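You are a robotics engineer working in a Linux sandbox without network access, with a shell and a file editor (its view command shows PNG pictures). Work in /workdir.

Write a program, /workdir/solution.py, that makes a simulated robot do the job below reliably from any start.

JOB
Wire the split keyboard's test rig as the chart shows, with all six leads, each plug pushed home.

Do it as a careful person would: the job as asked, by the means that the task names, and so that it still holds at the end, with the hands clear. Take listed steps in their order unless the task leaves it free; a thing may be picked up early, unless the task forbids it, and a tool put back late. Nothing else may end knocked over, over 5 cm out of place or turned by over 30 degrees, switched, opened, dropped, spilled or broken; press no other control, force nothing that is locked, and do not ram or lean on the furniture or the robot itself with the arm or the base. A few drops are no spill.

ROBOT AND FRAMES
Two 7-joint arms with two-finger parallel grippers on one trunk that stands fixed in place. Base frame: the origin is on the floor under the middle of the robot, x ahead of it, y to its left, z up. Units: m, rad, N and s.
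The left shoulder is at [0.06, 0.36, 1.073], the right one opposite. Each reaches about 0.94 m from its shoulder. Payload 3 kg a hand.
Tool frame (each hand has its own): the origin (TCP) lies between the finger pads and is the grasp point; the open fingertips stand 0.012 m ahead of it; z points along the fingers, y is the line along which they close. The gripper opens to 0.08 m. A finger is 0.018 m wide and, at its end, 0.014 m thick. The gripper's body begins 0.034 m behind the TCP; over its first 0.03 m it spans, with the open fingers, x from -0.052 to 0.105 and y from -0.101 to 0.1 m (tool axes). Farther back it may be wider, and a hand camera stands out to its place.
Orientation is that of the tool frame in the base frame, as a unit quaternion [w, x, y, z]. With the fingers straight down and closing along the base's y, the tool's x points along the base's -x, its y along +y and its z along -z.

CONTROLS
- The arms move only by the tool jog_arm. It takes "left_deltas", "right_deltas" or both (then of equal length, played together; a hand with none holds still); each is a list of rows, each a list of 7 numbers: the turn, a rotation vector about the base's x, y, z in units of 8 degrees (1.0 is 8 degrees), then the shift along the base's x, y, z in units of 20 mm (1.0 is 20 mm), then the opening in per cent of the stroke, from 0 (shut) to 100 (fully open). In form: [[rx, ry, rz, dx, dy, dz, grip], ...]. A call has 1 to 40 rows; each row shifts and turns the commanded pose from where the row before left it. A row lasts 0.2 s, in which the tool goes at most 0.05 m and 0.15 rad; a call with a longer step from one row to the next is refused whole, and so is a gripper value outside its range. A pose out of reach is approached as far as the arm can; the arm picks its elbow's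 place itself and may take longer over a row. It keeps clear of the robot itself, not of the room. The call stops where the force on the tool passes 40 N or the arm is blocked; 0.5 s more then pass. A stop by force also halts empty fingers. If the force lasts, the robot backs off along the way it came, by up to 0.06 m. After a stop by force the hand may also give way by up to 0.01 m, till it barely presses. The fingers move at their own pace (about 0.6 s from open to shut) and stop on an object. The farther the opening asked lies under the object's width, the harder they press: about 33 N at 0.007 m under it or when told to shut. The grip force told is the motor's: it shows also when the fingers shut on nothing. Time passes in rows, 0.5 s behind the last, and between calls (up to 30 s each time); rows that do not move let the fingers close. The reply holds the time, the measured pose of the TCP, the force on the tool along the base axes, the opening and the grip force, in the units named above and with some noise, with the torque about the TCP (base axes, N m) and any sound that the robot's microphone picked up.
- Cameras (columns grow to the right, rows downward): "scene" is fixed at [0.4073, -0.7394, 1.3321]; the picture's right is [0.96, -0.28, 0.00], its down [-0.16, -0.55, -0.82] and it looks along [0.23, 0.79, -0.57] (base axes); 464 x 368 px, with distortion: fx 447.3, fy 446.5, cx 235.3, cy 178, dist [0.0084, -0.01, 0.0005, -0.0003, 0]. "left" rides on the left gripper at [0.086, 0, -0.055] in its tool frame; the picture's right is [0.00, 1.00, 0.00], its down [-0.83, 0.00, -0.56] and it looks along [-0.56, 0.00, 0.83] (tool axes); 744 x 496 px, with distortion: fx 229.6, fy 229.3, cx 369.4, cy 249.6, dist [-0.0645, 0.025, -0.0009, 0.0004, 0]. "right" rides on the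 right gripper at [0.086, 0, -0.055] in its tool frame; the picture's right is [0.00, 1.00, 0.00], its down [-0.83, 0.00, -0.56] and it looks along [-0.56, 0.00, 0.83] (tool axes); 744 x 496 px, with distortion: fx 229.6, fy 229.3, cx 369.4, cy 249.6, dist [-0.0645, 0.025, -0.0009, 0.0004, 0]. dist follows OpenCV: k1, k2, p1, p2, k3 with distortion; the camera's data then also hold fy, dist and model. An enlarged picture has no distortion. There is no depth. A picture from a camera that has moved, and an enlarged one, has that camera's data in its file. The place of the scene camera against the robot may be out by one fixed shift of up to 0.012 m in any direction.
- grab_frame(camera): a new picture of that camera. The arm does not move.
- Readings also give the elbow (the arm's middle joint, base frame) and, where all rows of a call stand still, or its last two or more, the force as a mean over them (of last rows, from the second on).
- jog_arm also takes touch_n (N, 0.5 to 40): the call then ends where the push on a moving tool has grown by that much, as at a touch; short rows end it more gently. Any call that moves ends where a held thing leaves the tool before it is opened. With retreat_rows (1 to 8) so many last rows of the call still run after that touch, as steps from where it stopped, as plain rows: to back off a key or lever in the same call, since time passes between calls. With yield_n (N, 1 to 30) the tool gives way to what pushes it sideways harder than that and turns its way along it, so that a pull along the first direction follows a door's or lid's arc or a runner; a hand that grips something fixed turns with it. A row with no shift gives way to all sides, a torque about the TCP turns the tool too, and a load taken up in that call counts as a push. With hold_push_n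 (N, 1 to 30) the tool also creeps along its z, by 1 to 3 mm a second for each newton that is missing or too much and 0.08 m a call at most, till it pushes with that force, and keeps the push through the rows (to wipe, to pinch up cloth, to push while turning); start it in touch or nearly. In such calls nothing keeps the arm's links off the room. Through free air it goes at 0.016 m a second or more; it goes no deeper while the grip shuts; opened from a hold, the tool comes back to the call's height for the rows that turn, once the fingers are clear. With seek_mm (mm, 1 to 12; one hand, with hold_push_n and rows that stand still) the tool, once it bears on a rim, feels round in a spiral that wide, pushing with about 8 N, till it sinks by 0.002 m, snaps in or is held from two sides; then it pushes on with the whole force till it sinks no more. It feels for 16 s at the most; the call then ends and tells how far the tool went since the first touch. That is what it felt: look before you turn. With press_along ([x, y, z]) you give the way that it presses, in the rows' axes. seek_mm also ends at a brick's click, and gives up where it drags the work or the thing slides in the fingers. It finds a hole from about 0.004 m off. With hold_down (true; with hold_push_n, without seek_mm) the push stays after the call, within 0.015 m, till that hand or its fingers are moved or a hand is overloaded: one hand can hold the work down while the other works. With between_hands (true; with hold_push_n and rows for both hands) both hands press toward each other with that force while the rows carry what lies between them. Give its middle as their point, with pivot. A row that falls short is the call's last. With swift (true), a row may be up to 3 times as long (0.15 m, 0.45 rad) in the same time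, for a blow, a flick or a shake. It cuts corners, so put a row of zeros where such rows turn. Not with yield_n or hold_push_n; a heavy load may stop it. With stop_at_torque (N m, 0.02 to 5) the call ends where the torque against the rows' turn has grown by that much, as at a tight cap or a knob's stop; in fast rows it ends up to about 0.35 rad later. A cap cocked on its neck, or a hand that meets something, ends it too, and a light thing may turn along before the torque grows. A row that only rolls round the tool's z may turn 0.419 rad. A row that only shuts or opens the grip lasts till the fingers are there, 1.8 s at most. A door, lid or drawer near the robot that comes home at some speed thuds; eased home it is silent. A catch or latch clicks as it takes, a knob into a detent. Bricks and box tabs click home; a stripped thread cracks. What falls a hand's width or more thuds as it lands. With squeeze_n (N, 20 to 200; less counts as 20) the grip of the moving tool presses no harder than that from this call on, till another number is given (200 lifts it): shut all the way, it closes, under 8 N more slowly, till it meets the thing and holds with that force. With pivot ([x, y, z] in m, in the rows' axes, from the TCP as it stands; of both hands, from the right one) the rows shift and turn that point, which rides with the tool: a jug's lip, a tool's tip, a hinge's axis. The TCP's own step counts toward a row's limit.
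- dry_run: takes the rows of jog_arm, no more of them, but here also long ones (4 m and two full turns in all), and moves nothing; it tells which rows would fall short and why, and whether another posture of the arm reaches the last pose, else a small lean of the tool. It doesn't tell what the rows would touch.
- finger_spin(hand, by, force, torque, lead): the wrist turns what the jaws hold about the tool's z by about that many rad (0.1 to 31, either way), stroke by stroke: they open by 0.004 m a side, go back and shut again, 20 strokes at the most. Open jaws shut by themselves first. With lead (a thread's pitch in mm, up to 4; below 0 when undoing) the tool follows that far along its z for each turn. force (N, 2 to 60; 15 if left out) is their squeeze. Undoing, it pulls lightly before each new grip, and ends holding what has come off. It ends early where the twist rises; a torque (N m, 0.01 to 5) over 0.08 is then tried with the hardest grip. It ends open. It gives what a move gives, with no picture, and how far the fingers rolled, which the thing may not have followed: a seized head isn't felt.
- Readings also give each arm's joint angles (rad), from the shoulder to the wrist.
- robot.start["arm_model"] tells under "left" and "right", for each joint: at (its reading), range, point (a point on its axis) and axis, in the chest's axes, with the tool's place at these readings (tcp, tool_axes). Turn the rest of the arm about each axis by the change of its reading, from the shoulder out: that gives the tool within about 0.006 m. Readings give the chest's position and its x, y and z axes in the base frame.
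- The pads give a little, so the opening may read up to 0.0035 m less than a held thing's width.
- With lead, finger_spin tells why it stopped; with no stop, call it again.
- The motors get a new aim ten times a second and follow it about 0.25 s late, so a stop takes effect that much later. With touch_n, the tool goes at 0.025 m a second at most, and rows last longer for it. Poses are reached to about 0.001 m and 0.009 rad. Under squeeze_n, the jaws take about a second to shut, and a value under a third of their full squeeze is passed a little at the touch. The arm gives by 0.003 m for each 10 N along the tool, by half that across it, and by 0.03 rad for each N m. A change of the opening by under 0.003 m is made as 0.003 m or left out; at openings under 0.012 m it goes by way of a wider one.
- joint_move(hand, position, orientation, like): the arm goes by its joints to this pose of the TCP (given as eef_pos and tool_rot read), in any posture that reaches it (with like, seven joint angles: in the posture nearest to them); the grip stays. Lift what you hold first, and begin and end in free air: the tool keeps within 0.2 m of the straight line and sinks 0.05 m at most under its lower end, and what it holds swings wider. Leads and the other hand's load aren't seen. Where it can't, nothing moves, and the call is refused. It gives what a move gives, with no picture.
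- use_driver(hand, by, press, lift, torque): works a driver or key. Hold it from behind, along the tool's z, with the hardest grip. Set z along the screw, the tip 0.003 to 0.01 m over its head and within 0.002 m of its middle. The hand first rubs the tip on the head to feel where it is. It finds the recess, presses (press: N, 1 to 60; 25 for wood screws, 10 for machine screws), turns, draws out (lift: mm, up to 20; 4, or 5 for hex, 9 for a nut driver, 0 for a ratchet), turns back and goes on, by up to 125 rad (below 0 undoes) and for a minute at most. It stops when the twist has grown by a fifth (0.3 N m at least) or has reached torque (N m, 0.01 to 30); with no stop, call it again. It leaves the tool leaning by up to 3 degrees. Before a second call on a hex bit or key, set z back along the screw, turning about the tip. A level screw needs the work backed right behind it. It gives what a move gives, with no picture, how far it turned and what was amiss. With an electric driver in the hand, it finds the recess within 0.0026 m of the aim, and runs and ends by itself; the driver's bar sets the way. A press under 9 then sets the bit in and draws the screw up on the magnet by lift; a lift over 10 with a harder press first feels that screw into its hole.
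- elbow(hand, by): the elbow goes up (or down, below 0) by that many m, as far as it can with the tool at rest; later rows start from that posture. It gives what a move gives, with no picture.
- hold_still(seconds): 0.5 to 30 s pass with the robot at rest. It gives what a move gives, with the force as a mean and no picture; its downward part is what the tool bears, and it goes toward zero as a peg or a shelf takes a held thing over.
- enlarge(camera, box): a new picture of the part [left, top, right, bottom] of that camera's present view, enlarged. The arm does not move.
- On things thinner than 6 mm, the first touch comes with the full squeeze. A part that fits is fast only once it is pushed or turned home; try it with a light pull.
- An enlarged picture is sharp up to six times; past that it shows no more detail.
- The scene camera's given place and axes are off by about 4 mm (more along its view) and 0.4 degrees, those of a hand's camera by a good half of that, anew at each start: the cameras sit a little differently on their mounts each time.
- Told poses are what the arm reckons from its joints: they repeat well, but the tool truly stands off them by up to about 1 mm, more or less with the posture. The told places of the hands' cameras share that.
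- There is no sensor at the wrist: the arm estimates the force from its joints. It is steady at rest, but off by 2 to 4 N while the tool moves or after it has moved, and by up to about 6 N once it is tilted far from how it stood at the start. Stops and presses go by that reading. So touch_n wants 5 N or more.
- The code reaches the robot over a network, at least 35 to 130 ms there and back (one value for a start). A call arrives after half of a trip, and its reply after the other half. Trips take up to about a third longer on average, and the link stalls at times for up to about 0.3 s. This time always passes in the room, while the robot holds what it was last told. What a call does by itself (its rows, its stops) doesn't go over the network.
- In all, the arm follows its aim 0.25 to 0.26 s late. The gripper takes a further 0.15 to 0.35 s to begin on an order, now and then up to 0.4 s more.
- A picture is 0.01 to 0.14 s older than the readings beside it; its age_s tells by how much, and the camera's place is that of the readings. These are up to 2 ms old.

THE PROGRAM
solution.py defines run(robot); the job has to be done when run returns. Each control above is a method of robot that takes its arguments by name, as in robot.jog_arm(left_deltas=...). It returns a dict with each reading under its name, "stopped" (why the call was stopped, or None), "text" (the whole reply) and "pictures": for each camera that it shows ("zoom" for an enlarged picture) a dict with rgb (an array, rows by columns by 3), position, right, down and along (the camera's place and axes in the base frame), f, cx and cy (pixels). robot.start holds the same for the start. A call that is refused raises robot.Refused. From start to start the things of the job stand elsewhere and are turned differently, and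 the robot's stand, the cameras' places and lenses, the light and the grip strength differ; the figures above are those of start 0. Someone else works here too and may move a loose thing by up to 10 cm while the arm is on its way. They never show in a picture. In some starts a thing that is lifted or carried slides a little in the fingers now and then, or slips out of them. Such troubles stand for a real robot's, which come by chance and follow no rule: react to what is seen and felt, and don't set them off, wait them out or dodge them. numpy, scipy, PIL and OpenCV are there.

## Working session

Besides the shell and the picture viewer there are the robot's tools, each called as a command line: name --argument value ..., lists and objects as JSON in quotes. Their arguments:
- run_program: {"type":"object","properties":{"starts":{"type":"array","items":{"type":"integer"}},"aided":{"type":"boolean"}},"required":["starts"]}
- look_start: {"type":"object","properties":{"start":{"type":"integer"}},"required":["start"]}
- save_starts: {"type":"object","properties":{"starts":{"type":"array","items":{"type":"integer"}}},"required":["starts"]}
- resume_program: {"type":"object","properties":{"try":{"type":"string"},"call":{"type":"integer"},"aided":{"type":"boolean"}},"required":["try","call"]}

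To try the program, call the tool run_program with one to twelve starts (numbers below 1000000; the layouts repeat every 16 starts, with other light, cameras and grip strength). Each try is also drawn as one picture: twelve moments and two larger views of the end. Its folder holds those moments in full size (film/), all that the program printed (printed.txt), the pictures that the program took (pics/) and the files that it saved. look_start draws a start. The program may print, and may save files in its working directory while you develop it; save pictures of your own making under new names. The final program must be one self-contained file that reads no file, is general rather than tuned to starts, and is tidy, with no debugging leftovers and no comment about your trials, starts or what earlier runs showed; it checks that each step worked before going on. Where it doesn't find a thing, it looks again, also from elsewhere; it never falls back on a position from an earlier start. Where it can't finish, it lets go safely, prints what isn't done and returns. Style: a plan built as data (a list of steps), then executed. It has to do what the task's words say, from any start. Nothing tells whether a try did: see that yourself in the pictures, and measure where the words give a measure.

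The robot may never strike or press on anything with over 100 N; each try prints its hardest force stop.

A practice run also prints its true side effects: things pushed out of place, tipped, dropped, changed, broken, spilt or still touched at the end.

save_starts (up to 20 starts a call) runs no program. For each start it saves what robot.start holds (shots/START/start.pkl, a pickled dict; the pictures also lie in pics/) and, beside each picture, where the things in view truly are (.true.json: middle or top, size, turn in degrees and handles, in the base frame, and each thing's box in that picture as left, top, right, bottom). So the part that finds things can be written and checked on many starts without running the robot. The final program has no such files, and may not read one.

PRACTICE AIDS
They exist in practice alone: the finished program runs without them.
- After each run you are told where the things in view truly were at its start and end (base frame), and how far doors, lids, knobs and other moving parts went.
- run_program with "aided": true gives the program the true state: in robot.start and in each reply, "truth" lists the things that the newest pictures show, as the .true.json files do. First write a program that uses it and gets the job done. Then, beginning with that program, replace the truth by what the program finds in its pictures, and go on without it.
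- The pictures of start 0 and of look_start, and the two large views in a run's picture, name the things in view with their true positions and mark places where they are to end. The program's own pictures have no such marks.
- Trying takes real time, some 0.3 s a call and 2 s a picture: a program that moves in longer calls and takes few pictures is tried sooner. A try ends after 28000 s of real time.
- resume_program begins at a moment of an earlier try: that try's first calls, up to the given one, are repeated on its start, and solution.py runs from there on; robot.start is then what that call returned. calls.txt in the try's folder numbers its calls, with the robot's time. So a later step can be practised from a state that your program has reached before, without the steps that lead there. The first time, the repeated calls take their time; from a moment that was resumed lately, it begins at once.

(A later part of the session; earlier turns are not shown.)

```bash
cd /workdir && ls && wc -l src/*.py && cat build.sh && cat src/a_geometry.py src/d_arm.py
```

```text
base.py
build.sh
calib.pkl
dev.py
devwrap.py
exp.py
kin.py
lg.sh
lib.py
lib0.py
lib1.py
mont.py
ob.py
obs.py
old
old_c_plugs.py
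pics
runs
shots
sl.sh
solution.py
src
start0
t1.py
t10.py
t11.py
t12.py
t13.py
t14.py
t15.py
t16.py
t17.py
t18.py
t19.py
t2.py
t20.py
t21.py
t3.py
t4.py
t5.py
t6.py
t7.py
t8.py
t9.py
tri.py
vd.py
view
   63 src/a_geometry.py
  182 src/b_vision.py
  179 src/c_plugs.py
  313 src/d_arm.py
   58 src/e_survey.py
  281 src/f_pick.py
  111 src/g_insert.py
   52 src/h_plan.py
 1239 total
#!/bin/bash
# build.sh [dev] [extra file]
cd /workdir
python - "$@" <<'P'
import sys,glob
s='\n\n\n'.join(open(f).read().strip('\n') for f in sorted(glob.glob('src/[a-h]_*.py')))+'\n'
if len(sys.argv)>1:
    s+=open('devwrap.py').read()
    for f in sys.argv[2:]: s+='\n'+open(f).read()
compile(s,'solution.py','exec'); open('solution.py','w').write(s); print(len(s.split('\n')),'lines')
P
"""Wires the split keyboard's test rig: six leads, twelve plugs, each pushed home."""
from collections import namedtuple
from dataclasses import dataclass
from functools import lru_cache

import cv2
import numpy as np
from scipy.optimize import least_squares
from scipy.spatial import ConvexHull
from scipy.spatial.transform import Rotation

X, Y, Z = np.eye(3)
HANDS = ("left", "right")
SIDE = {"left": 1, "right": -1}


# ---------------------------------------------------------------- geometry

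def unit(v):
    return v / np.linalg.norm(v, axis=-1, keepdims=True)


def turn(axis, degrees):
    return Rotation.from_rotvec(np.radians(degrees) * axis).as_matrix()


def turn_between(a, b):
    """The rotation vector that takes attitude a to attitude b."""
    return Rotation.from_matrix(b @ np.swapaxes(a, -1, -2)).as_rotvec()


def attitude(azimuth, tilt, roll=0.0):
    """Fingers down, rolled about themselves, then tilted towards the azimuth (degrees)."""
    return turn(Z, azimuth) @ turn(Y, -tilt) @ turn(Z, roll) @ np.diag([-1.0, 1.0, -1.0])


def heading(v):
    return np.degrees(np.arctan2(v[1], v[0]))


def wrap(degrees):
    return (degrees + 180) % 360 - 180


def at_height(p, z):
    return np.array([p[0], p[1], z])


# ---------------------------------------------------------------- the rig

SOCKETS = {   # by ring colour, from left to right
    "red": ("left POWER", "tester POWER L", "tester POWER R", "right POWER"),
    "yellow": ("left SCAN", "tester SCAN L", "tester SCAN R", "right SCAN"),
    "white": ("left USB", "tester USB"),
    "blue": ("left LINK", "right LINK"),
}
FRONT_ROW = ("left POWER", "left SCAN", "left USB", "left LINK", "tester SCAN L", "tester USB",
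             "tester SCAN R", "right LINK", "right SCAN", "right POWER")



def box_of(socket):
    return socket.split()[0]
# ---------------------------------------------------------------- arms

STROKE = 0.08
UPRIGHT = [np.array([0.3, 0.6, 0.0, 1.9, 0.0, 0.9, roll]) for roll in (1.2, -0.8, -2.8)]
WRIST_OVER = [np.array([0.5 - 0.5 * swivel, 0.9, swivel, 1.7, -2.4, 0.6, -0.3]) for swivel in (0.0, -0.5, -1.0)]


class Setback(Exception):
    """Something did not work out; the step may be tried afresh."""


class Refusal(Setback):
    """The robot refused a call, and nothing moved."""


def block(xs, ys, zs, spacing=0.012):
    ticks = [np.linspace(a, b, max(2, int(abs(b - a) / spacing) + 1)) for a, b in (xs, ys, zs)]
    points = np.stack(np.meshgrid(*ticks, indexing="ij"), -1).reshape(-1, 3)
    return points[np.any([np.isin(points[:, k], ends) for k, ends in enumerate((xs, ys, zs))], axis=0)]


HAND_BODY = np.concatenate([
    block((-0.016, 0.016), (-0.100, 0.100), (-0.035, -0.045)),            # palm
    block((-0.024, 0.024), (-0.102, 0.102), (-0.055, -0.100), 0.02),
    block((-0.052, -0.029), (-0.018, 0.018), (-0.044, -0.082)),           # box opposite the camera
    [[x, 0, -0.044] for x in np.arange(-0.049, -0.03, 0.003)],
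    [[x, y, z] for x, z in ((0.093, -0.050), (0.107, -0.069), (0.075, -0.059), (0.088, -0.082), (0.055, -0.075))
     for y in (-0.014, 0, 0.014)],                                        # camera
    *[CIRCLE[::2] * 0.044 + [0, 0, z] for z in (-0.111, -0.15)]])         # wrist


def finger_corners(gap):
    """Points on the two fingers in the tool frame, one array for each."""
    finger = np.array([[x, gap / 2 + share * thick, z] for z, thick in ((0.012, 0.014), (-0.007, 0.015), (-0.021, 0.020),
                                                                       (-0.035, 0.026))
                       for x in (-0.009, 0, 0.009) for share in (0, 0.5, 1)])
    return finger, finger * [1, -1, 1]


def box_distance(points, boxes):
    """For each set of points, how far it stays out of all boxes (low and high corners)."""
    points = points[..., None, :].astype(np.float32)
    return np.maximum(boxes[:, 0] - points, points - boxes[:, 1]).max(-1).min((-1, -2))


class Kinematics:
    def __init__(self, start, hand):
        model = start["arm_model"][hand]
        chest, origin = np.array(start["chest axes"], float), np.array(start["chest position"], float)
        self.zero, self.range = np.array(model["at"], float), np.array(model["range"], float)
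        self.points = np.array(model["point"]) @ chest + origin
        self.axes = unit(np.array(model["axis"]) @ chest)
        self.tcp = np.array(model["tcp"]) @ chest + origin
        self.tool = Rotation.from_matrix((np.array(model["tool_axes"]) @ chest).T).as_matrix()
        self.cross = np.cross(np.eye(3), self.axes[:, None])

    def forward(self, joints):
        """For rows of joint angles: the tool's places and axes, and the joints' points and axes."""
        spin, shift = np.tile(np.eye(3), (len(joints), 1, 1)), np.zeros((len(joints), 3))
        points, axes = [], []
        for k, angle in enumerate((joints - self.zero).T[:, :, None, None]):
            points.append(spin @ self.points[k] + shift)
            axes.append(spin @ self.axes[k])
            spin = spin @ (np.eye(3) + np.sin(angle) * self.cross[k] + (1 - np.cos(angle)) * self.cross[k] @ self.cross[k])
            shift = points[k] - spin @ self.points[k]
        return spin @ self.tcp + shift, spin @ self.tool, np.stack(points, 1), np.stack(axes, 1)

    def inverse(self, places, tools, seeds):
        """Joint angles near the seeds for rows of poses, and a strain for each: infinite where out of reach."""
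        joints, low, high = np.array(seeds, float), self.range[:, 0] + 0.06, self.range[:, 1] - 0.06
        low[3] = 0.6
        for n in range(45):
            place, tool, points, axes = self.forward(joints)
            error = np.c_[places - place, 0.3 * turn_between(tool, tools)]
            if n == 44 or (n > 15 and abs(error).max() < 2e-4):
                break
            ease = np.clip(np.minimum(joints - low, high - joints) / 0.3, 0.05, 1)
            jacobian = np.concatenate([np.cross(axes, place[:, None] - points), 0.3 * axes], 2).transpose(0, 2, 1)
            wish = (n < 15) * (0.1 * (seeds - joints) + 0.15 * (1 - ease) * np.sign(low + high - 2 * joints))
            weighted = (jacobian * ease[:, None]).transpose(0, 2, 1)
            rest = error[..., None] - jacobian @ wish[..., None]
            step = wish + (weighted @ np.linalg.solve(jacobian @ weighted + 3e-4 * np.eye(6), rest))[..., 0]
            joints = np.clip(joints + step / np.maximum(1, abs(step).max(1, keepdims=True) / 0.5), low, high)
        tight = 1 - np.clip(np.minimum(joints - low, high - joints) / 0.4, 0, 1)
        strain = (tight ** 2).sum(1) + 0.15 * joints[:, 2] ** 2 + 0.5 * np.maximum(joints[:, 2], 0) ** 2
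        return joints, np.where(abs(error).max(1) < 5e-4, strain, np.inf)

    def bulges(self, joints):
        """The middles of balls that wrap the wrist and the forearm."""
        place, tool, points, axes = self.forward(joints)
        wrist, elbow = points[:, 5], points[:, 3]
        return np.stack([place - 0.2 * tool[:, :, 2], wrist + 0.04 * axes[:, 5], wrist - 0.04 * axes[:, 5],
                         0.7 * wrist + 0.3 * elbow, 0.35 * wrist + 0.65 * elbow, elbow], 1)


class Hand:
    """One arm with its gripper and camera."""

    def __init__(self, station, name):
        self.station, self.name = station, name
        self.kinematics = Kinematics(station.readings, name)
        self.opening = self.gap
        self.mount, self.mat = np.zeros(6), None
        self.held = None    # the plug between the fingers, in the tool frame

    def reading(self, key):
        return np.array(self.station.readings[f"{self.name}_{key}"], float)

    @property
    def place(self):
        return self.reading("eef_pos")

    @property
    def axes(self):
        return Rotation.from_quat(np.roll(self.reading("tool_rot"), -1)).as_matrix()

    @property
    def joints(self):
        return self.reading("joint angles")

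    @property
    def gap(self):
        return float(self.reading("finger_gap"))

    def clearance(self, places, tools, joints=None, gap=None):
        """For rows of poses, the room (m) that is left beyond a safe margin."""
        boxes, bench = self.station.obstacles(), self.station.bench
        fingers = np.concatenate(finger_corners(self.gap if gap is None else gap))
        body, fingers = (places[:, None] + part @ tools.transpose(0, 2, 1) for part in (HAND_BODY, fingers))
        room = [box_distance(body, boxes) - 0.0015, body[..., 2].min(1) - bench - 0.014,
                box_distance(fingers, boxes) - 0.001, fingers[..., 2].min(1) - bench + 0.004]
        if joints is not None:
            balls = self.kinematics.bulges(joints)
            room += [box_distance(balls, boxes) - 0.06, balls[..., 2].min(1) - bench - 0.07]
        return np.min(room, axis=0)

    def postures(self, places, tools, seeds, gap=None):
        """For rows of poses, the easiest joint angles and their strain: infinite where there are none that clear."""
        count = len(seeds)
        places, tools = np.repeat(places, count, 0), np.repeat(tools, count, 0)
        joints, strain = self.kinematics.inverse(places, tools, np.tile(seeds, (len(places) // count, 1)))
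        found = np.isfinite(strain)
        if found.any():
            strain[found] += np.where(self.clearance(places[found], tools[found], joints[found], gap) > 0, 0, np.inf)
        best = strain.reshape(-1, count).argmin(1) + np.arange(0, len(strain), count)
        return joints[best], strain[best]

    def reaches(self, place, axes, seeds, gap=None):
        return np.isfinite(self.postures(place[None], axes[None], seeds, gap)[1][0])

    def jog(self, *poses, pace=0.04, opening=None, **options):
        """Straight moves through (place, axes) poses, at one pace (m a row) or one each. Returns what stopped them."""
        self.opening = self.opening if opening is None else opening
        grip, rows = float(np.clip(100 * self.opening / STROKE, 0, 100)), []
        place, axes = self.place, self.axes
        poses = poses or [(place, axes)]
        for (next_place, next_axes), step in zip(poses, np.resize(pace, len(poses))):
            shift, spin = next_place - place, turn_between(axes, next_axes)
            count = int(max(np.linalg.norm(shift) / step, np.linalg.norm(spin) / 0.14)) + 1
            rows += [np.r_[spin / count / np.radians(8), shift / count / 0.02, grip].tolist()] * count
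            place, axes = next_place, next_axes
        for first in range(0, len(rows), 40):
            stopped = self.station.call("jog_arm", **{f"{self.name}_deltas": rows[first:first + 40]}, **options)
            if stopped:
                return stopped
        return None

    def glide(self, *poses, **options):
        """A jog through free air that has to arrive."""
        stopped = self.jog(*poses, **options)
        if not stopped and np.linalg.norm(self.place - poses[-1][0]) > 0.004:    # after a push the aim lies off the tool
            stopped = self.jog(poses[-1], pace=0.01)
        self.confirm(stopped, poses[-1][0])

    def move_joints(self, place, axes, joints):
        """One joint move; says whether the robot accepted it."""
        try:
            stopped = self.station.call("joint_move", hand=self.name, position=place.tolist(), like=joints.tolist(),
                                        orientation=np.roll(Rotation.from_matrix(axes).as_quat(), 1).tolist())
        except Refusal:
            return False
        self.confirm(stopped, place)
        return True

    def swing(self, place, axes, seeds):
        """A move by the joints: in two halves if it is refused whole, and higher up if the way is not clear."""
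        start, start_axes = self.place, self.axes
        for rise in (0, 0.07, 0.15):
            height = max(start[2], place[2]) + rise
            begin, end = (at_height(start, height), at_height(place, height)) if rise else (start, place)
            (first,), (first_strain,) = self.postures(begin[None], start_axes[None], [self.joints])
            (last,), (last_strain,) = self.postures(end[None], axes[None], seeds)
            if np.isinf(last_strain) or (rise and np.isinf(first_strain)):
                continue
            path = np.linspace(first if rise else self.joints, last, 17)[1:]
            places, tools = self.kinematics.forward(path)[:2]
            if self.clearance(places, tools, path).min() < 0.004:
                continue
            if rise:
                self.glide((begin, start_axes))
            if self.move_joints(end, axes, last) or \
                    self.move_joints(places[7], tools[7], path[7]) and self.move_joints(end, axes, last):
                if rise:
                    self.glide((place, axes))
                return
            start, start_axes = self.place, self.axes
        raise Setback(f"the {self.name} arm has no clear way")

    def go(self, place, axes, seeds, opening=None):
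        """To a pose in free air: straight if the arm can keep its posture, else by the joints."""
        shares = np.linspace(0, 1, 9)[1:, None]
        places = self.place + shares * (place - self.place)
        tools = Rotation.from_rotvec(shares * turn_between(self.axes, axes)).as_matrix() @ self.axes
        joints, strain = self.postures(places, tools, [self.joints], opening)
        same_wrist = (joints[-1, 4] > -1.2) == (seeds[0][4] > -1.2)
        if strain.max() < 1.0 and same_wrist and abs(np.diff(np.r_[[self.joints], joints], axis=0)).max() < 0.4:
            self.glide((place, axes), opening=opening)
            return
        self.swing(place, axes, seeds)
        if opening is not None and abs(opening - self.opening) > 0.001:
            self.jog(opening=opening)

    def confirm(self, stopped, place):
        if self.held and self.gap < 0.005:
            self.held = None
            raise Setback("the plug slipped out of the fingers")
        if stopped or np.linalg.norm(self.place - place) > 0.01:
            raise Setback(f"the {self.name} arm fell short: {stopped}")

    def picture(self, around=None, size=0.045):
        """The camera's whole view, or an enlargement of what lies within the size of the point."""
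        self.station.settle()
        if around is None:
            picture = self.station.robot.grab_frame(camera=self.name)["pictures"][self.name]
        else:
            lens = self.lens()
            uv = lens.project(around + size * np.r_[np.eye(3), -np.eye(3)])
            limit = np.array(lens.rgb.shape[1::-1])
            low = np.clip(uv.min(0), 0, limit - 40)
            high = np.clip(uv.max(0), low + 40, limit)
            box = [int(v) for v in np.r_[low, high]]
            picture = self.station.robot.enlarge(camera=self.name, box=box)["pictures"]["zoom"]
        view = View(picture, self.name, self.axes, self.mount, self.mat)
        view.hidden = [self.place + (finger * [1.3, 1.04, 1] + 0.002 * Z) @ self.axes.T for finger in finger_corners(self.gap)]
        return view

    def lens(self):
        """The camera as it stands now, without a new picture."""
        start = self.station.robot.start
        picture = dict(start["pictures"][self.name])
        spin = self.axes @ Rotation.from_quat(np.roll(start[f"{self.name}_tool_rot"], -1)).as_matrix().T
        picture["position"] = self.place + spin @ (np.array(picture["position"]) - start[f"{self.name}_eef_pos"])
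        picture.update({key: spin @ picture[key] for key in ("right", "down", "along")})
        return View(picture, self.name, self.axes, self.mount)


class Station:
    """The robot, and what it knows of the bench and the rig."""

    def __init__(self, robot):
        self.robot, self.readings = robot, robot.start
        self.hands = {name: Hand(self, name) for name in HANDS}
        self.sockets = {}       # name: the middle of its mouth
        self.filled = set()     # the sockets that hold their plug
        self.mirages = []       # where something seemed to be a plug but could not be measured as one
        self.at_rest = True
        self.top = 0.78         # the height of the rig's boxes, until it is measured

    @property
    def bench(self):
        return self.top - 0.04

    @property
    def middle(self):
        return self.sockets["tester USB"]

    def call(self, tool, **arguments):
        try:
            self.readings = getattr(self.robot, tool)(**arguments)
        except self.robot.Refused as refusal:
            raise Refusal(f"{tool} was refused: {refusal}") from refusal
        self.at_rest = tool == "hold_still"
        return self.readings["stopped"]

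    def settle(self):
        if not self.at_rest:
            self.call("hold_still", seconds=0.5)

    def row(self, socket):
        """The front-row sockets of the box that has this socket, from left to right."""
        return np.array([self.sockets[name] for name in FRONT_ROW if box_of(name) == box_of(socket)])

    def obstacles(self):
        """Boxes (low and high corners) around the rig, the plugs in it and the furniture beside it."""
        if not self.sockets:
            return np.array([[[0.3, -1, 0], [2, 1, self.top + 0.03]]], np.float32)
        x, y, top = self.middle
        boxes = [((x + 0.13, y - 0.3, 0), (2, 2, top + 0.24)),                  # the charts
                 ((x - 0.12, -2, 0), (2, y - 0.40, top + 0.20)),                # the cabinet
                 ((x, -2, 0), (2, y - 0.45, top + 0.35)),                       # what stands on it
                 ((x - 0.24, y + 0.315, 0), (x - 0.115, 2, top - 0.012)),       # the tray
                 ((x - 0.24, y + 0.345, 0), (2, 2, top - 0.012))]               # its neighbours
        for name in ("left", "tester", "right"):
            row = self.row(name)
            low, high = row.min(0), row.max(0)
            boxes.append(((low[0] - 0.019, low[1] - 0.026, 0), (2, high[1] + 0.026, top)))
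            if name != "tester":
                boxes.append(((low[0] + 0.03, low[1] - 0.01, 0), (2, high[1] + 0.01, top + 0.016)))
        boxes += [(self.sockets[name] - [0.007, 0.008, 0], self.sockets[name] + [0.007, 0.008, 0.04])
                  for name in self.filled]
        return np.array(boxes, np.float32)
```

```bash
cd /workdir && cat src/f_pick.py
```

```text
# ---------------------------------------------------------------- taking a plug

GRIP_BACK = 0.0175   # the grip, behind the body's front
GRIP_DEPTH = 0.0085  # the plug's axis, ahead of the TCP
CORD_HEIGHT = 0.004


@dataclass
class Lead:
    colour: str
    ends: tuple                 # its two sockets
    laid: np.ndarray = None     # where a plug of it was last laid down

    def anchor(self, station):
        """The mouth of the socket that already holds this lead, if there is one."""
        return next((station.sockets[end] for end in self.ends if end in station.filled), None)

    def onward(self, station, socket):
        """Along y, the way from this socket to the lead's other one."""
        return np.sign(sum(station.sockets[end][1] - station.sockets[socket][1] for end in self.ends))


def grip_angles(socket, anchored):
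    """Between fingers and plug, best first. Over the back row the hand has to slope; over a rising cord it must not."""
    if socket not in FRONT_ROW:
        return 62, 65, 68
    return (75, 79, 70) if anchored else (72, 76, 68)


def nominal_hold(colour, angle):
    along = turn(Y, -angle) @ Z
    place = GRIP_DEPTH * Z + along * (GRIP_BACK - SHAPES[colour].body / 2)
    return Plug(colour, place, np.c_[along, Y, np.cross(along, Y)])


def plugging_attitude(hand, held, socket):
    """The hand's attitude that sets the held plug upright in the socket, with its joint angles and their strain."""
    station = hand.station
    first, last = station.row(socket)[[0, -1]]
    swings = np.array([0, 6, -6, 12, -12, 18, -18] if held.is_round else [0, 2, -2, 4, -4])
    along = unit(held.along * [1, 0, 1])
    across = Y if held.is_round else unit(held.axes[:, 1] - along * (along @ held.axes[:, 1]))
    in_hand = np.array([along, across, np.cross(along, across)])
    for lean in (0, 2, 4, 6):    # a slight lean lifts the hand off the box's edge
        tools = turn(Y, lean) @ plug_axes(heading(first - last) + 90 + swings, 90) @ in_hand
        places = station.sockets[socket] + [0.002, 0, -held.shape.pin] - tools @ held.tip
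        joints, strain = hand.postures(places, tools, WRIST_OVER, 2 * held.shape.wide + 0.008)
        strain += abs(swings) / 30 + lean / 10
        if np.isfinite(strain).any():
            break
    best = strain.argmin()
    return tools[best], joints[best], strain[best]


def choose_hand(station, lead, socket, spot):
    """The hand that most easily reaches both the socket and the plug's place."""
    hold = nominal_hold(lead.colour, grip_angles(socket, lead.anchor(station) is not None)[0])

    def effort(hand):
        reach = hand.postures(at_height(spot, station.top + 0.06)[None], attitude(0, 15)[None], UPRIGHT, 0.02)[1][0]
        parked = abs(hand.place[1]) > PARKED[1] - 0.02
        return min(plugging_attitude(hand, hold, socket)[2], 10) + reach + 0.15 * parked - SIDE[hand.name] * spot[1]

    return take_turn(station, min(station.hands.values(), key=effort).name)


def cord_cover(view, points, colours=SOCKETS):
    return np.max([view.sample(view.colour(name), points) for name in colours], axis=0)


def cover_beside(view, plug, bench, behind):
    """How much other leads cover the bench beside a finger-wide piece of the plug: (distances, shares)."""
    along, across = unit(plug.along * [1, 1, 0]), unit(np.cross(Z, plug.along))
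    ahead, aside = np.meshgrid(np.linspace(-0.01, 0.01, 21) - behind, np.arange(0.0025, 0.028, 0.001))
    cover = 0
    for sign in (-1, 1):
        edge = at_height(plug.place, bench + CORD_HEIGHT / 2) + sign * plug.shape.wide * across
        points = edge + ahead[..., None] * along + sign * aside[..., None] * across
        in_sight = abs(unit(np.cross(points - view.place, plug.along)) @ (plug.place - view.place)) > plug.shape.wide + 0.003
        cover += (cord_cover(view, points) * in_sight).mean(1)
    return aside[:, 0], cover


def elbow_room(view, plug, bench):
    """How far to both sides of the plug's body the bench is bare of cords."""
    aside, cover = cover_beside(view, plug, bench, 0.005)
    return aside[np.argmax(np.r_[cover[:-1] > 0.15, True])]


def look_down(hand, y, azimuth):
    """A picture of the bench in front of the rig."""
    x, _, top = hand.station.middle
    tilt, ahead = (-10, -0.16) if azimuth == 0 else (0, -0.15)
    hand.go(np.array([x + ahead, y, top + 0.13]), attitude(azimuth, tilt), UPRIGHT, STROKE)
    return hand.picture()


def loose_plugs(view, station, colour):
    x, y, _ = station.middle
    low, high = max(view.place[1] - 0.25, y - 0.33), min(view.place[1] + 0.25, y + 0.33)
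    plugs = spot_plugs(view, colour, (x - 0.31, low), (x - 0.01, high), station.bench + SHAPES[colour].thin)
    return [plug for plug in plugs if plug.quality > 0.72
            and sum(np.linalg.norm(plug.place - mirage) < 0.015 for mirage in station.mirages) < 2]


def find_plug(station, lead, socket):
    """Looks for the plug that is to go into the socket. Returns a rough pose, and the view of the bench."""
    anchor, (x, y, _) = lead.anchor(station), station.middle
    between = np.mean([station.sockets[end][1] for end in lead.ends])
    spot = np.array([x - 0.12, between, station.bench]) if lead.laid is None else lead.laid
    hand = choose_hand(station, lead, socket, spot)
    facing = 0 if anchor is None else 180
    for shift, azimuth in ((0, facing), (0, 180 - facing), (0.12, 0), (-0.12, 0), (0.24, 0), (-0.24, 0)):
        if abs(spot[1] + shift - y) > 0.3:
            continue
        view = look_down(hand, spot[1] + shift, azimuth)
        plugs = loose_plugs(view, station, lead.colour)
        if anchor is not None:
            plugs = [plug for plug in plugs if np.linalg.norm(plug.place - anchor) < 0.33]
        if plugs:
            break
    else:
        raise Setback(f"no loose {lead.colour} plug was found")
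    plugs = [plug for plug in plugs if plug.quality > max(p.quality for p in plugs) - 0.2]
    if anchor is not None:
        return min(plugs, key=lambda p: np.linalg.norm(p.place - spot) - 0.06 * p.along @ unit(p.place - anchor)), view
    if lead.laid is None and len(SOCKETS[lead.colour]) > 2:    # of two like leads, the one on this side
        spot = max(plugs, key=lambda plug: (between - y) * plug.place[1]).place
    nearest = min(plugs, key=lambda plug: np.linalg.norm(plug.place - spot))
    pair = [plug for plug in plugs if np.linalg.norm(plug.place - nearest.place) < 0.08]
    return max(pair, key=lambda p: min(elbow_room(view, p, station.bench), 0.021)
               + 0.02 * lead.onward(station, socket) * p.place[1]), view


def examine(hand, guess):
    """Measures a lying plug from two sides. Returns it, or None, and the view from most nearly above."""
    station, axes, views = hand.station, attitude(heading(guess.along), 8), []
    over = guess.place + 0.06 * guess.along + 0.09 * Z
    over[0] = min(over[0], station.middle[0] - 0.06)
    inward = axes[:, 1] * np.sign(axes[:, 1] @ (station.middle - 0.2 * X - over))
    for aside in (0.07, -0.005):
        hand.go(over + aside * inward, axes, UPRIGHT, STROKE)
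        views.insert(0, hand.picture(guess.place, 0.045))
    seen = spot_plugs(views[0], guess.colour, guess.place - 0.035, guess.place + 0.035, guess.place[2])
    if seen:
        plug = measure_lying(views, min(seen, key=lambda p: np.linalg.norm(p.place - guess.place) - 0.03 * p.quality))
        if plug.quality > 0.45:
            return plug, views[0]
    station.mirages.append(guess.place)
    return None, views[0]


def lowest_fingertip(place, axes, gap):
    return (place + np.concatenate(finger_corners(gap)) @ axes.T)[:, 2].min()


def grasp_pose(station, plug, angle):
    """The hand's pose for gripping a lying plug, with the camera on the cord's side."""
    across = unit(np.cross(Z, plug.along))
    fingers = np.cos(np.radians(angle)) * plug.along + np.sin(np.radians(angle)) * np.cross(across, plug.along)
    axes = np.c_[np.cross(across, fingers), across, fingers]
    place = plug.place + plug.along * (plug.shape.body / 2 - GRIP_BACK) - GRIP_DEPTH * fingers
    return place + Z * max(station.bench - 0.0005 - lowest_fingertip(place, axes, 0.02), 0), axes


def close_on(hand, plug, place, axes, opening, gaps):
    """Comes down gently around the plug and shuts the fingers. Says whether they now hold it, by the gap they leave."""
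    hand.go(place + 0.06 * Z, axes, UPRIGHT, opening)
    hand.glide((place + 0.018 * Z, axes), pace=0.015)
    hand.jog((place + 0.004 * Z, axes), (place, axes), pace=(0.004, 0.001), touch_n=7)
    if hand.place[2] < place[2] + 0.003:
        hand.jog(opening=0)
        if gaps[0] < hand.gap < gaps[1]:
            held = plug.moved(-hand.axes.T @ hand.place, hand.axes.T)
            along = unit(held.along * [1, 0, 1])
            hand.held = Plug(plug.colour, held.place * [1, 0, 1], np.c_[along, Y, np.cross(along, Y)])
            return True
        hand.jog(opening=opening)
    hand.glide((place + 0.06 * Z, axes), pace=0.015)
    return False


def grip_for_plugging(hand, lead, socket, plug, room):
    """Says whether the plug could be gripped at an angle that suits the socket."""
    width = 2 * plug.shape.wide
    opening = width + 2 * np.clip(room - 0.016, 0.004, 0.009)
    for angle in grip_angles(socket, lead.anchor(hand.station) is not None):
        place, axes = grasp_pose(hand.station, plug, angle)
        if hand.reaches(place, axes, UPRIGHT, opening) and \
                np.isfinite(plugging_attitude(hand, nominal_hold(lead.colour, angle), socket)[2]):
            return close_on(hand, plug, place, axes, opening, (width - 0.0028, width + 0.0006))
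    return False


def grip_for_shifting(hand, plug, view):
    """Pinches the plug somewhere along its length, with the fingertips above the cords around it."""
    bench, opening = hand.station.bench, 2 * plug.shape.wide + 0.008

    def crowding(behind):
        aside, cover = cover_beside(view, plug, bench, behind)
        return cover[aside < 0.019].mean() + 4 * abs(behind)

    for behind in sorted((0, 0.012, -0.012, 0.023), key=crowding):
        place = plug.place - behind * plug.along + (GRIP_DEPTH - 0.001) * Z
        place[2] = max(place[2], bench + CORD_HEIGHT + 0.0115)
        for azimuth in heading(plug.along) + np.array([0, 180]):
            if hand.reaches(place, attitude(azimuth, 0), UPRIGHT, opening):
                if close_on(hand, plug, place, attitude(azimuth, 0), opening, (0.004, opening - 0.003)):
                    return True
                break
    return False


def free_spot(view, station, colour, wished, room, lying=None):
    """Where near the wished place a plug can lie with that much room from the other leads."""
    grid = level_grid(wished - [0.12, 0.16, 0], wished + [0.12, 0.16, 0], station.bench + CORD_HEIGHT / 2, 0.0015)
    cover = cord_cover(view, grid, [name for name in SOCKETS if name != colour])
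    if lying is not None:
        beside = abs((grid - lying.place) @ unit(np.cross(Z, lying.along))) > 0.02
        cover = np.maximum(cover, beside * cord_cover(view, grid, [colour]))
    free = 0.0015 * cv2.distanceTransform((cv2.blur(cover, (3, 3)) < 0.4).astype(np.uint8), cv2.DIST_L2, 3)
    offset, detour = grid - station.middle, abs(grid - wished)
    barred = (abs(offset[..., 0] + 0.155) > 0.085) | (abs(offset[..., 1]) > 0.25) | (detour > [0.06, 0.12, 1]).any(-1)
    cost = 0.25 * np.maximum(1 - free / room, 0) + np.linalg.norm(detour * [1.8, 1, 0], axis=-1) + barred
    return grid.reshape(-1, 3)[cost.argmin()]


def lay_down(hand, lead, view=None, lying=None, roll=0):
    """Lays the held plug on a free part of the bench, so that it can be gripped for plugging in."""
    station, anchor, held = hand.station, lead.anchor(hand.station), hand.held
    x, y, top = station.middle
    azimuth = 0 if anchor is None and (hand.axes @ held.along)[0] > 0.3 else 180
    wished = np.array([x - (0.19 if azimuth else 0.09), np.clip(hand.place[1], y - 0.2, y + 0.2), station.bench])
    if anchor is not None:    # a flat plug lies flat where its cord runs straight out from the socket
        wished[1] = anchor[1] + np.clip(hand.place[1] - anchor[1], -0.1, 0.1) * held.is_round
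    spot = wished if view is None else free_spot(view, station, lead.colour, wished, 0.034, lying)
    if anchor is not None:
        azimuth = heading(spot - anchor)
    tilt = np.clip(np.degrees(np.arcsin(held.along[2])), 0, 25) * (lying is None)
    axes = attitude(azimuth + 180 * (held.along[0] > 0), tilt)
    height = max(hand.place[2], top + 0.07)
    above = at_height(spot - axes @ held.place, height)
    hand.glide((at_height(hand.place, height), hand.axes), (above, hand.axes), pace=0.02)
    hand.go(above, axes, UPRIGHT)
    axes = axes @ turn(X, roll)
    place = at_height(above, station.bench + 0.018 + 0.0008 * abs(roll))
    hand.glide((above, axes), (place + 0.025 * Z, axes), pace=0.02)
    hand.jog((place, axes), pace=0.003, touch_n=7)
    lead.laid = spot
    let_go(hand)


def let_go(hand):
    """Opens the fingers a little and draws them back, clear of the rig."""
    station, width, hand.held = hand.station, hand.gap, None
    hand.jog(opening=min(max(width, 0.011) + 0.01, STROKE))
    back = hand.place - 0.035 * hand.axes[:, 2]
    if hand.axes[2, 2] < -0.65:
        hand.jog((back, hand.axes), (at_height(back, max(back[2], station.top + 0.06)), hand.axes), pace=(0.012, 0.03))
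    else:
        away = np.array([min(back[0], station.middle[0] - 0.11), back[1], station.top + 0.07])
        hand.jog((back, hand.axes), (away, hand.axes), (away + 0.07 * Z, hand.axes), pace=(0.012, 0.025, 0.035))


def pick_up(station, lead, socket):
    """Grips the plug for this socket, first shifting it if it lies awkwardly. Returns the hand."""
    rolls, shifts = [0, 45, -45, 45, -45], 0
    for _ in range(5):
        guess, bench_view = find_plug(station, lead, socket)
        hand = choose_hand(station, lead, socket, guess.place)
        plug, view = examine(hand, guess)
        if plug is None:
            continue
        on_edge = not plug.is_round and abs(plug.axes[2, 2]) < 0.82
        room = elbow_room(view, plug, station.bench)
        if not on_edge and (room > 0.017 or shifts > 1) and grip_for_plugging(hand, lead, socket, plug, room):
            return hand
        if grip_for_shifting(hand, plug, view):
            lay_down(hand, lead, bench_view, plug, rolls.pop(0) if on_edge else 0)
        shifts += 1
    raise Setback("the plug could not be gripped")
```

```bash
cd /workdir && cat src/g_insert.py src/h_plan.py && cat devwrap.py sl.sh lg.sh
```

```text
# ---------------------------------------------------------------- carrying and plugging in

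def upright_attitude(hand, socket):
    """The hand's attitude and joint angles for setting the held plug in the socket."""
    tool, joints, strain = plugging_attitude(hand, hand.held, socket)
    if np.isinf(strain):
        raise Setback("the plug sits too crooked for its socket")
    return tool, joints


def hang_and_lay(hand, lead, socket):
    """Lifts the whole lead free and lays its other plug down again, pointing away from the socket."""
    station, axes, mouth = hand.station, hand.axes, hand.station.sockets[socket]
    aside = (0.13 if hand.held.is_round else -0.02) * lead.onward(station, socket)
    wished = np.array([station.middle[0] - 0.2, mouth[1] + aside, station.bench])
    above = at_height(wished, station.bench + 0.42)
    hand.glide((hand.place + 0.03 * Z, axes), (at_height(0.5 * (hand.place + above), station.bench + 0.2), axes),
               (above, axes), pace=(0.012, 0.022, 0.03))
    lead.laid = landing = free_spot(hand.picture(), station, lead.colour, wished, 0.055)
    tool = upright_attitude(hand, socket)[0]
    away = unit((mouth - landing) * [1, 1, 0])
    above = at_height(landing - 0.045 * X - 0.02 * away, above[2])
    hand.swing(above, attitude(180, 10), UPRIGHT[-1:])
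    hand.swing(above - 0.02 * Z, tool, WRIST_OVER)
    hand.glide(*[(at_height(above + ahead * away, station.bench + height), tool)
                 for ahead, height in ((0, 0.33), (0.05, 0.27), (0.14, 0.15))], pace=0.015)


def bring_round(hand, socket):
    """Lifts a plug whose lead is already plugged in at its other end, and sets it upright."""
    station = hand.station
    place = np.array([station.middle[0] - 0.12, hand.place[1], station.top + 0.1])
    hand.glide((hand.place + 0.03 * Z, hand.axes), (place, hand.axes), pace=(0.012, 0.022))
    tool, joints = upright_attitude(hand, socket)
    if hand.axes[0, 0] < 0.7:
        hand.swing(place, attitude(180, 10), UPRIGHT[-1:])
    hand.swing(place, tool, [joints])


def sight_held(hand):
    """Measures how the plug sits between the fingers now."""
    view = hand.picture(hand.place + hand.axes @ hand.held.place, 0.025)
    plug = measure_held(view, hand.held, hand.place, hand.axes)
    if plug.quality < 0.3:
        raise Setback("the plug was not made out between the fingers")
    hand.held = plug


def sight_socket(hand, socket):
    """The socket's place as this camera sees it now. If its box has been moved, all its sockets follow."""
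    station, known = hand.station, hand.station.sockets[socket]
    fellows = [name for name in station.sockets if box_of(name) == box_of(socket)]
    for size in (0.065, 0.14):
        view, shifts = hand.picture(known, size), []
        for colour, names in SOCKETS.items():
            for likeness, centre in find_rings(view, colour, known - size, known + size, known[2], size / 130):
                name = min(names, key=lambda n: np.linalg.norm(station.sockets[n] - centre))
                if likeness > 0.8 and name in fellows and name not in station.filled:
                    shifts += [centre - station.sockets[name]] * (3 if name == socket else 1)
        if shifts:
            shift = np.median(shifts, axis=0)
            if np.linalg.norm(shift) > 0.002:
                station.sockets.update({name: station.sockets[name] + shift for name in fellows})
            return known + shift
    return known


def push_home(hand):
    """Pushes the held plug straight down, harder and harder. Says whether it was heard to snap home."""
    for force in (12, 19, 26):
        if "snap" in hand.station.readings["text"]:
            break
        hand.jog((hand.place - 0.05 * Z, hand.axes), pace=0.003, touch_n=force)
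    return "snap" in hand.station.readings["text"]


def feel_for_hole(hand):
    """Lets the pin feel round on the socket's rim. Says whether it found a way in."""
    return hand.station.call("jog_arm", hold_push_n=9, seek_mm=4, press_along=[0, 0, -1],
                             **{f"{hand.name}_deltas": [[0] * 7] * 3})


def insert(hand, lead, socket):
    """Aims the plug at the socket by sight and pushes it home; where that fails, also by feel."""
    station = hand.station
    aside = 0.018 * lead.onward(station, socket)    # from here the cord does not hide the socket
    for by_feel in (False, False, True, True):
        tool = upright_attitude(hand, socket)[0]
        hover = station.sockets[socket] + [-0.035, aside, 0.025] - tool @ hand.held.tip
        height = np.clip(hand.place[2], hover[2], hover[2] + 0.06)
        hand.glide((at_height(hover, height), tool), (hover, tool), pace=0.02)
        sight_held(hand)
        mouth = sight_socket(hand, socket)
        tool = upright_attitude(hand, socket)[0]
        touch = mouth - tool @ hand.held.tip
        hand.glide((touch + 0.016 * Z, tool), (touch + 0.004 * Z, tool), pace=(0.01, 0.004))
        if (not by_feel or feel_for_hole(hand)) and push_home(hand):
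            station.filled.add(socket)
            return
        hand.glide((at_height(hand.place, touch[2] + 0.022), hand.axes), pace=0.006)
    raise Setback("the plug did not go home")


def plug_in(station, lead, socket):
    hand = pick_up(station, lead, socket)
    if lead.anchor(station) is None:
        hang_and_lay(hand, lead, socket)
    else:
        bring_round(hand, socket)
    insert(hand, lead, socket)
    let_go(hand)
# ---------------------------------------------------------------- the plan

CHART = (("red", "tester POWER L", "left POWER"),       # the back row first, while it can be reached
         ("red", "tester POWER R", "right POWER"),
         ("white", "tester USB", "left USB"),
         ("yellow", "tester SCAN L", "left SCAN"),
         ("yellow", "tester SCAN R", "right SCAN"),
         ("blue", "left LINK", "right LINK"))

Step = namedtuple("Step", "title action arguments")


def clear_hands(station):
    for hand in station.hands.values():
        park(hand)


def make_plan():
    plan = [Step("find the rig", survey, ())]
    for colour, *ends in CHART:
        lead = Lead(colour, tuple(ends))
        plan += [Step(f"plug the {colour} lead into {end}", plug_in, (lead, end)) for end in ends]
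    return plan + [Step("clear the hands", clear_hands, ())]


def recover(station, step):
    """After a setback: lays down what is held and brings the hands up."""
    for hand in station.hands.values():
        try:
            if hand.held:
                lay_down(hand, step.arguments[0])
        except Setback as setback:
            print(f"laying the plug down: {setback}")
        if hand.opening < 0.005 or hand.place[2] < station.top + 0.04:
            let_go(hand)


def carry_out(station, step, attempts=3):
    for _ in range(attempts):
        try:
            step.action(station, *step.arguments)
            return True
        except Setback as setback:
            print(f"{step.title}: {setback}")
            recover(station, step)
    return False


def run(robot):
    station = Station(robot)
    undone = [step.title for step in make_plan() if not carry_out(station, step)]
    print("Not done: " + "; ".join(undone) if undone else "All six leads are plugged in.")


# ================= dev only
import pickle as _pk, copy as _cp, time as _tm, traceback as _tb, os as _os
np.set_printoptions(precision=4, suppress=True, linewidth=200)
_LOG = open('log.txt', 'w'); _N = [0, 0.0]
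def _log(*a): print(*a, file=_LOG, flush=True)
def _slim(o):
    if isinstance(o, View): o = _cp.copy(o); o.maps = {}; return ('View', dict(o.__dict__))
    if isinstance(o, Plug): return ('Plug', dict(o.__dict__))
    if isinstance(o, Hand): return ('Hand', dict(name=o.name, readings={k: v for k, v in o.station.readings.items() if k not in ('pictures',)}, held=_slim(o.held), mount=o.mount, mat=o.mat))
    if isinstance(o, Station): return ('Station', {k: _slim(v) for k, v in o.__dict__.items() if k not in ('robot', 'readings')})
    if isinstance(o, Lead): return dict(o.__dict__)
    if isinstance(o, (list, tuple)): return [_slim(x) for x in o]
    if isinstance(o, dict): return {k: _slim(v) for k, v in o.items()}
    return o
def _show(o):
    if isinstance(o, Plug):
        e = Rotation.from_matrix(o.axes).as_euler('ZYX', degrees=True)
        return '<%s %s az%.0f p%.1f r%.0f q%.2f>' % (o.colour, o.place, *e, o.quality)
    if isinstance(o, Hand): return o.name + (' held(%s ang %.1f q%.2f)' % (o.held.place * 1000, np.degrees(np.arctan2(-o.held.along[0], o.held.along[2])), o.held.quality) if o.held else '')
    if isinstance(o, (View, Station)): return '.'
    if isinstance(o, Lead): return o.colour
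    if isinstance(o, (list, tuple)): return '[' + ' '.join(_show(x) for x in o) + ']'
    if isinstance(o, np.ndarray) and o.ndim > 1: return 'M'
    if isinstance(o, float): return '%.4f' % o
    return str(o)[:200]
_OBS = [False]; _VIEWS = []; _TRUTH = [None]
_os.makedirs('dump', exist_ok=True)
def _watch(name, dump=False):
    if name not in globals(): return
    f = globals()[name]
    def g(*a, **k):
        t = _tm.process_time(); n0 = len(_VIEWS); pre = _slim(a) if dump else None; r = None
        if name.startswith(('plug_in', 'recover', 'inspect', 'press')): _log('==', _N[0], name, _show(a))
        try:
            r = f(*a, **k); return r
        except Setback as e:
            _log('  !!', name, e); raise
        finally:
            _log('  >', _N[0], name, _show(a), '->', _show(r), 'cpu %.1f' % (_tm.process_time() - t))
            if dump: _pk.dump(dict(args=pre, after=_slim(a), result=_slim(r), views=_slim(_VIEWS[n0:]), truth=_TRUTH[0]), open('dump/%03d_%s.pkl' % (_N[0], name), 'wb'))
    globals()[name] = g
for _n in ('find_plug', 'examine', 'sight_held', 'sight_socket', 'survey', 'free_spot', 'inspect'): _watch(_n, True)
for _n in ('close_on', 'hang_and_lay', 'bring_round', 'insert', 'let_go', 'lay_down', 'plug_in', 'loose_plugs', 'elbow_room', 'recover', 'grip_for_shifting', 'grip_for_plugging', 'push_home', 'feel_for_hole'): _watch(_n)
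_pic = Hand.picture
def _pic2(self, *a, **k):
    v = _pic(self, *a, **k)
    for o in _VIEWS[:-6]: o.maps = {}
    _VIEWS.append(v); return v
Hand.picture = _pic2
class _Rob:
    def __init__(s, r): s._r = r; s.start = r.start; s.Refused = r.Refused
    def __getattr__(s, n):
        def f(**k):
            _N[0] += 1
            try: o = getattr(s._r, n)(**k)
            except s.Refused as e: _log(_N[0], n, 'REFUSED', e); raise
            if o.get('truth'): _TRUTH[0] = o['truth']
            if 'left_eef_pos' in o:
                h = k.get('hand') or ('left' if 'left_deltas' in k else 'right'); _N[1] = o['time_s']
                ex = [l for l in o['text'].split('\n') if 'heard' in l or 'first touch' in l]
                z = Rotation.from_quat(np.roll(o[h + '_tool_rot'], -1)).as_matrix()[:, 2]
                if n != 'hold_still': _log(_N[0], 't%.0f' % o['time_s'], n[:5], h[0], len(k.get(h + '_deltas', ())), o[h + '_eef_pos'], 'z', z.round(2), 'gap', o[h + '_finger_gap'], 'F', o[h + '_wrist_force'], 'q', np.round(o[h + '_joint angles'], 2), 'STOP %s' % o['stopped'] if o['stopped'] else '', 'T%d' % k['touch_n'] if 'touch_n' in k else '', *ex)
                if _OBS[0] and _N[0] > 30 and n != 'hold_still' and o[h + '_finger_gap'] < 0.06:
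                    other = 'left' if h == 'right' else 'right'
                    if abs(o[other + '_eef_pos'][1]) > 0.47:
                        pic = s._r.enlarge(camera=other, box=[190, 70, 560, 320])['pictures']['zoom']
                        _os.makedirs('obs', exist_ok=True); cv2.imwrite('obs/%03d.jpg' % _N[0], pic['rgb'][:, :, ::-1])
                if k.get('touch_n', 0) >= 26 and 'snap' not in o['text']:
                    c = s.start['pictures']['scene']; p = (np.array(o[h + '_eef_pos']) - c['position']) @ np.array([c[a] for a in ('right', 'down', 'along')]).T
                    u, v = int(c['cx'] + c['f'] * p[0] / p[2]), int(c['cy'] + c['f'] * p[1] / p[2])
                    pic = s._r.enlarge(camera='scene', box=[u - 35, v - 28, u + 35, v + 28])['pictures']['zoom']
                    _os.makedirs('obs', exist_ok=True); cv2.imwrite('obs/%03d.jpg' % _N[0], pic['rgb'][:, :, ::-1])
            else: _log(_N[0], n, k.get('box', ''))
            return o
        return f
_run = run
def run(robot):
    try: _run(_Rob(robot))
    except Exception: _log(_tb.format_exc()); raise
#!/bin/bash
/workdir/lg.sh $1 $2 $3 260 | grep "==\|!!\|STOP\|went\|heard\|examine\|sight_held\|REFUS\|shift_\|topple\|free_spot${4:+\|$4}" | sed -e 's/examine \[.*\] ->/examine/' -e 's/ F \[[^]]*\]//' -e 's/free_spot.*->/spot/' -e 's/sight_held \[[a-z]* held//' -e 's/shift_plug.*/shift/' -e 's/topple.*/topple/' -e 's/jog_a //' -e 's/ \.\]$//' -e 's/\] -> None//' -e 's/ z \[[^]]*\]//' -e 's/plug_in \[\. //' | awk '!/!! plug_in/' | cut -c1-130
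#!/bin/bash
# short log
grep -v "^[0-9]* \(grab\|enlarge\)\|recover\|elbow_room\|loose_plugs\|> [0-9]* \(plug_in\|let_go\|bring_round\|insert\|hang_and\)" /workdir/runs/$1/log.txt | sed -e 's/ q \[[^]]*\]//' -e 's/ cpu [0-9.]*//' -e 's/  */ /g' -e 's/STOP stopped in row . (.* hand)/STOP/' -e 's/; the commanded pose now lies on the row.s line, as far along as the tool got//' -e 's/; the commanded pose is now the measured one//' -e 's/the force on the tool changed by as much as was asked/touch/' -e 's/it sank and bears again, or is held from two sides/sank/' -e 's/the [a-z]* tool went since the first touch/went/' | awk -v a=$2 -v b=$3 '{n=($1=="=="||$1==">")?$2:$1; if(n+0>0)m=n+0; if(m>=a&&m<=b)print}' | cut -c1-${4:-200}
```

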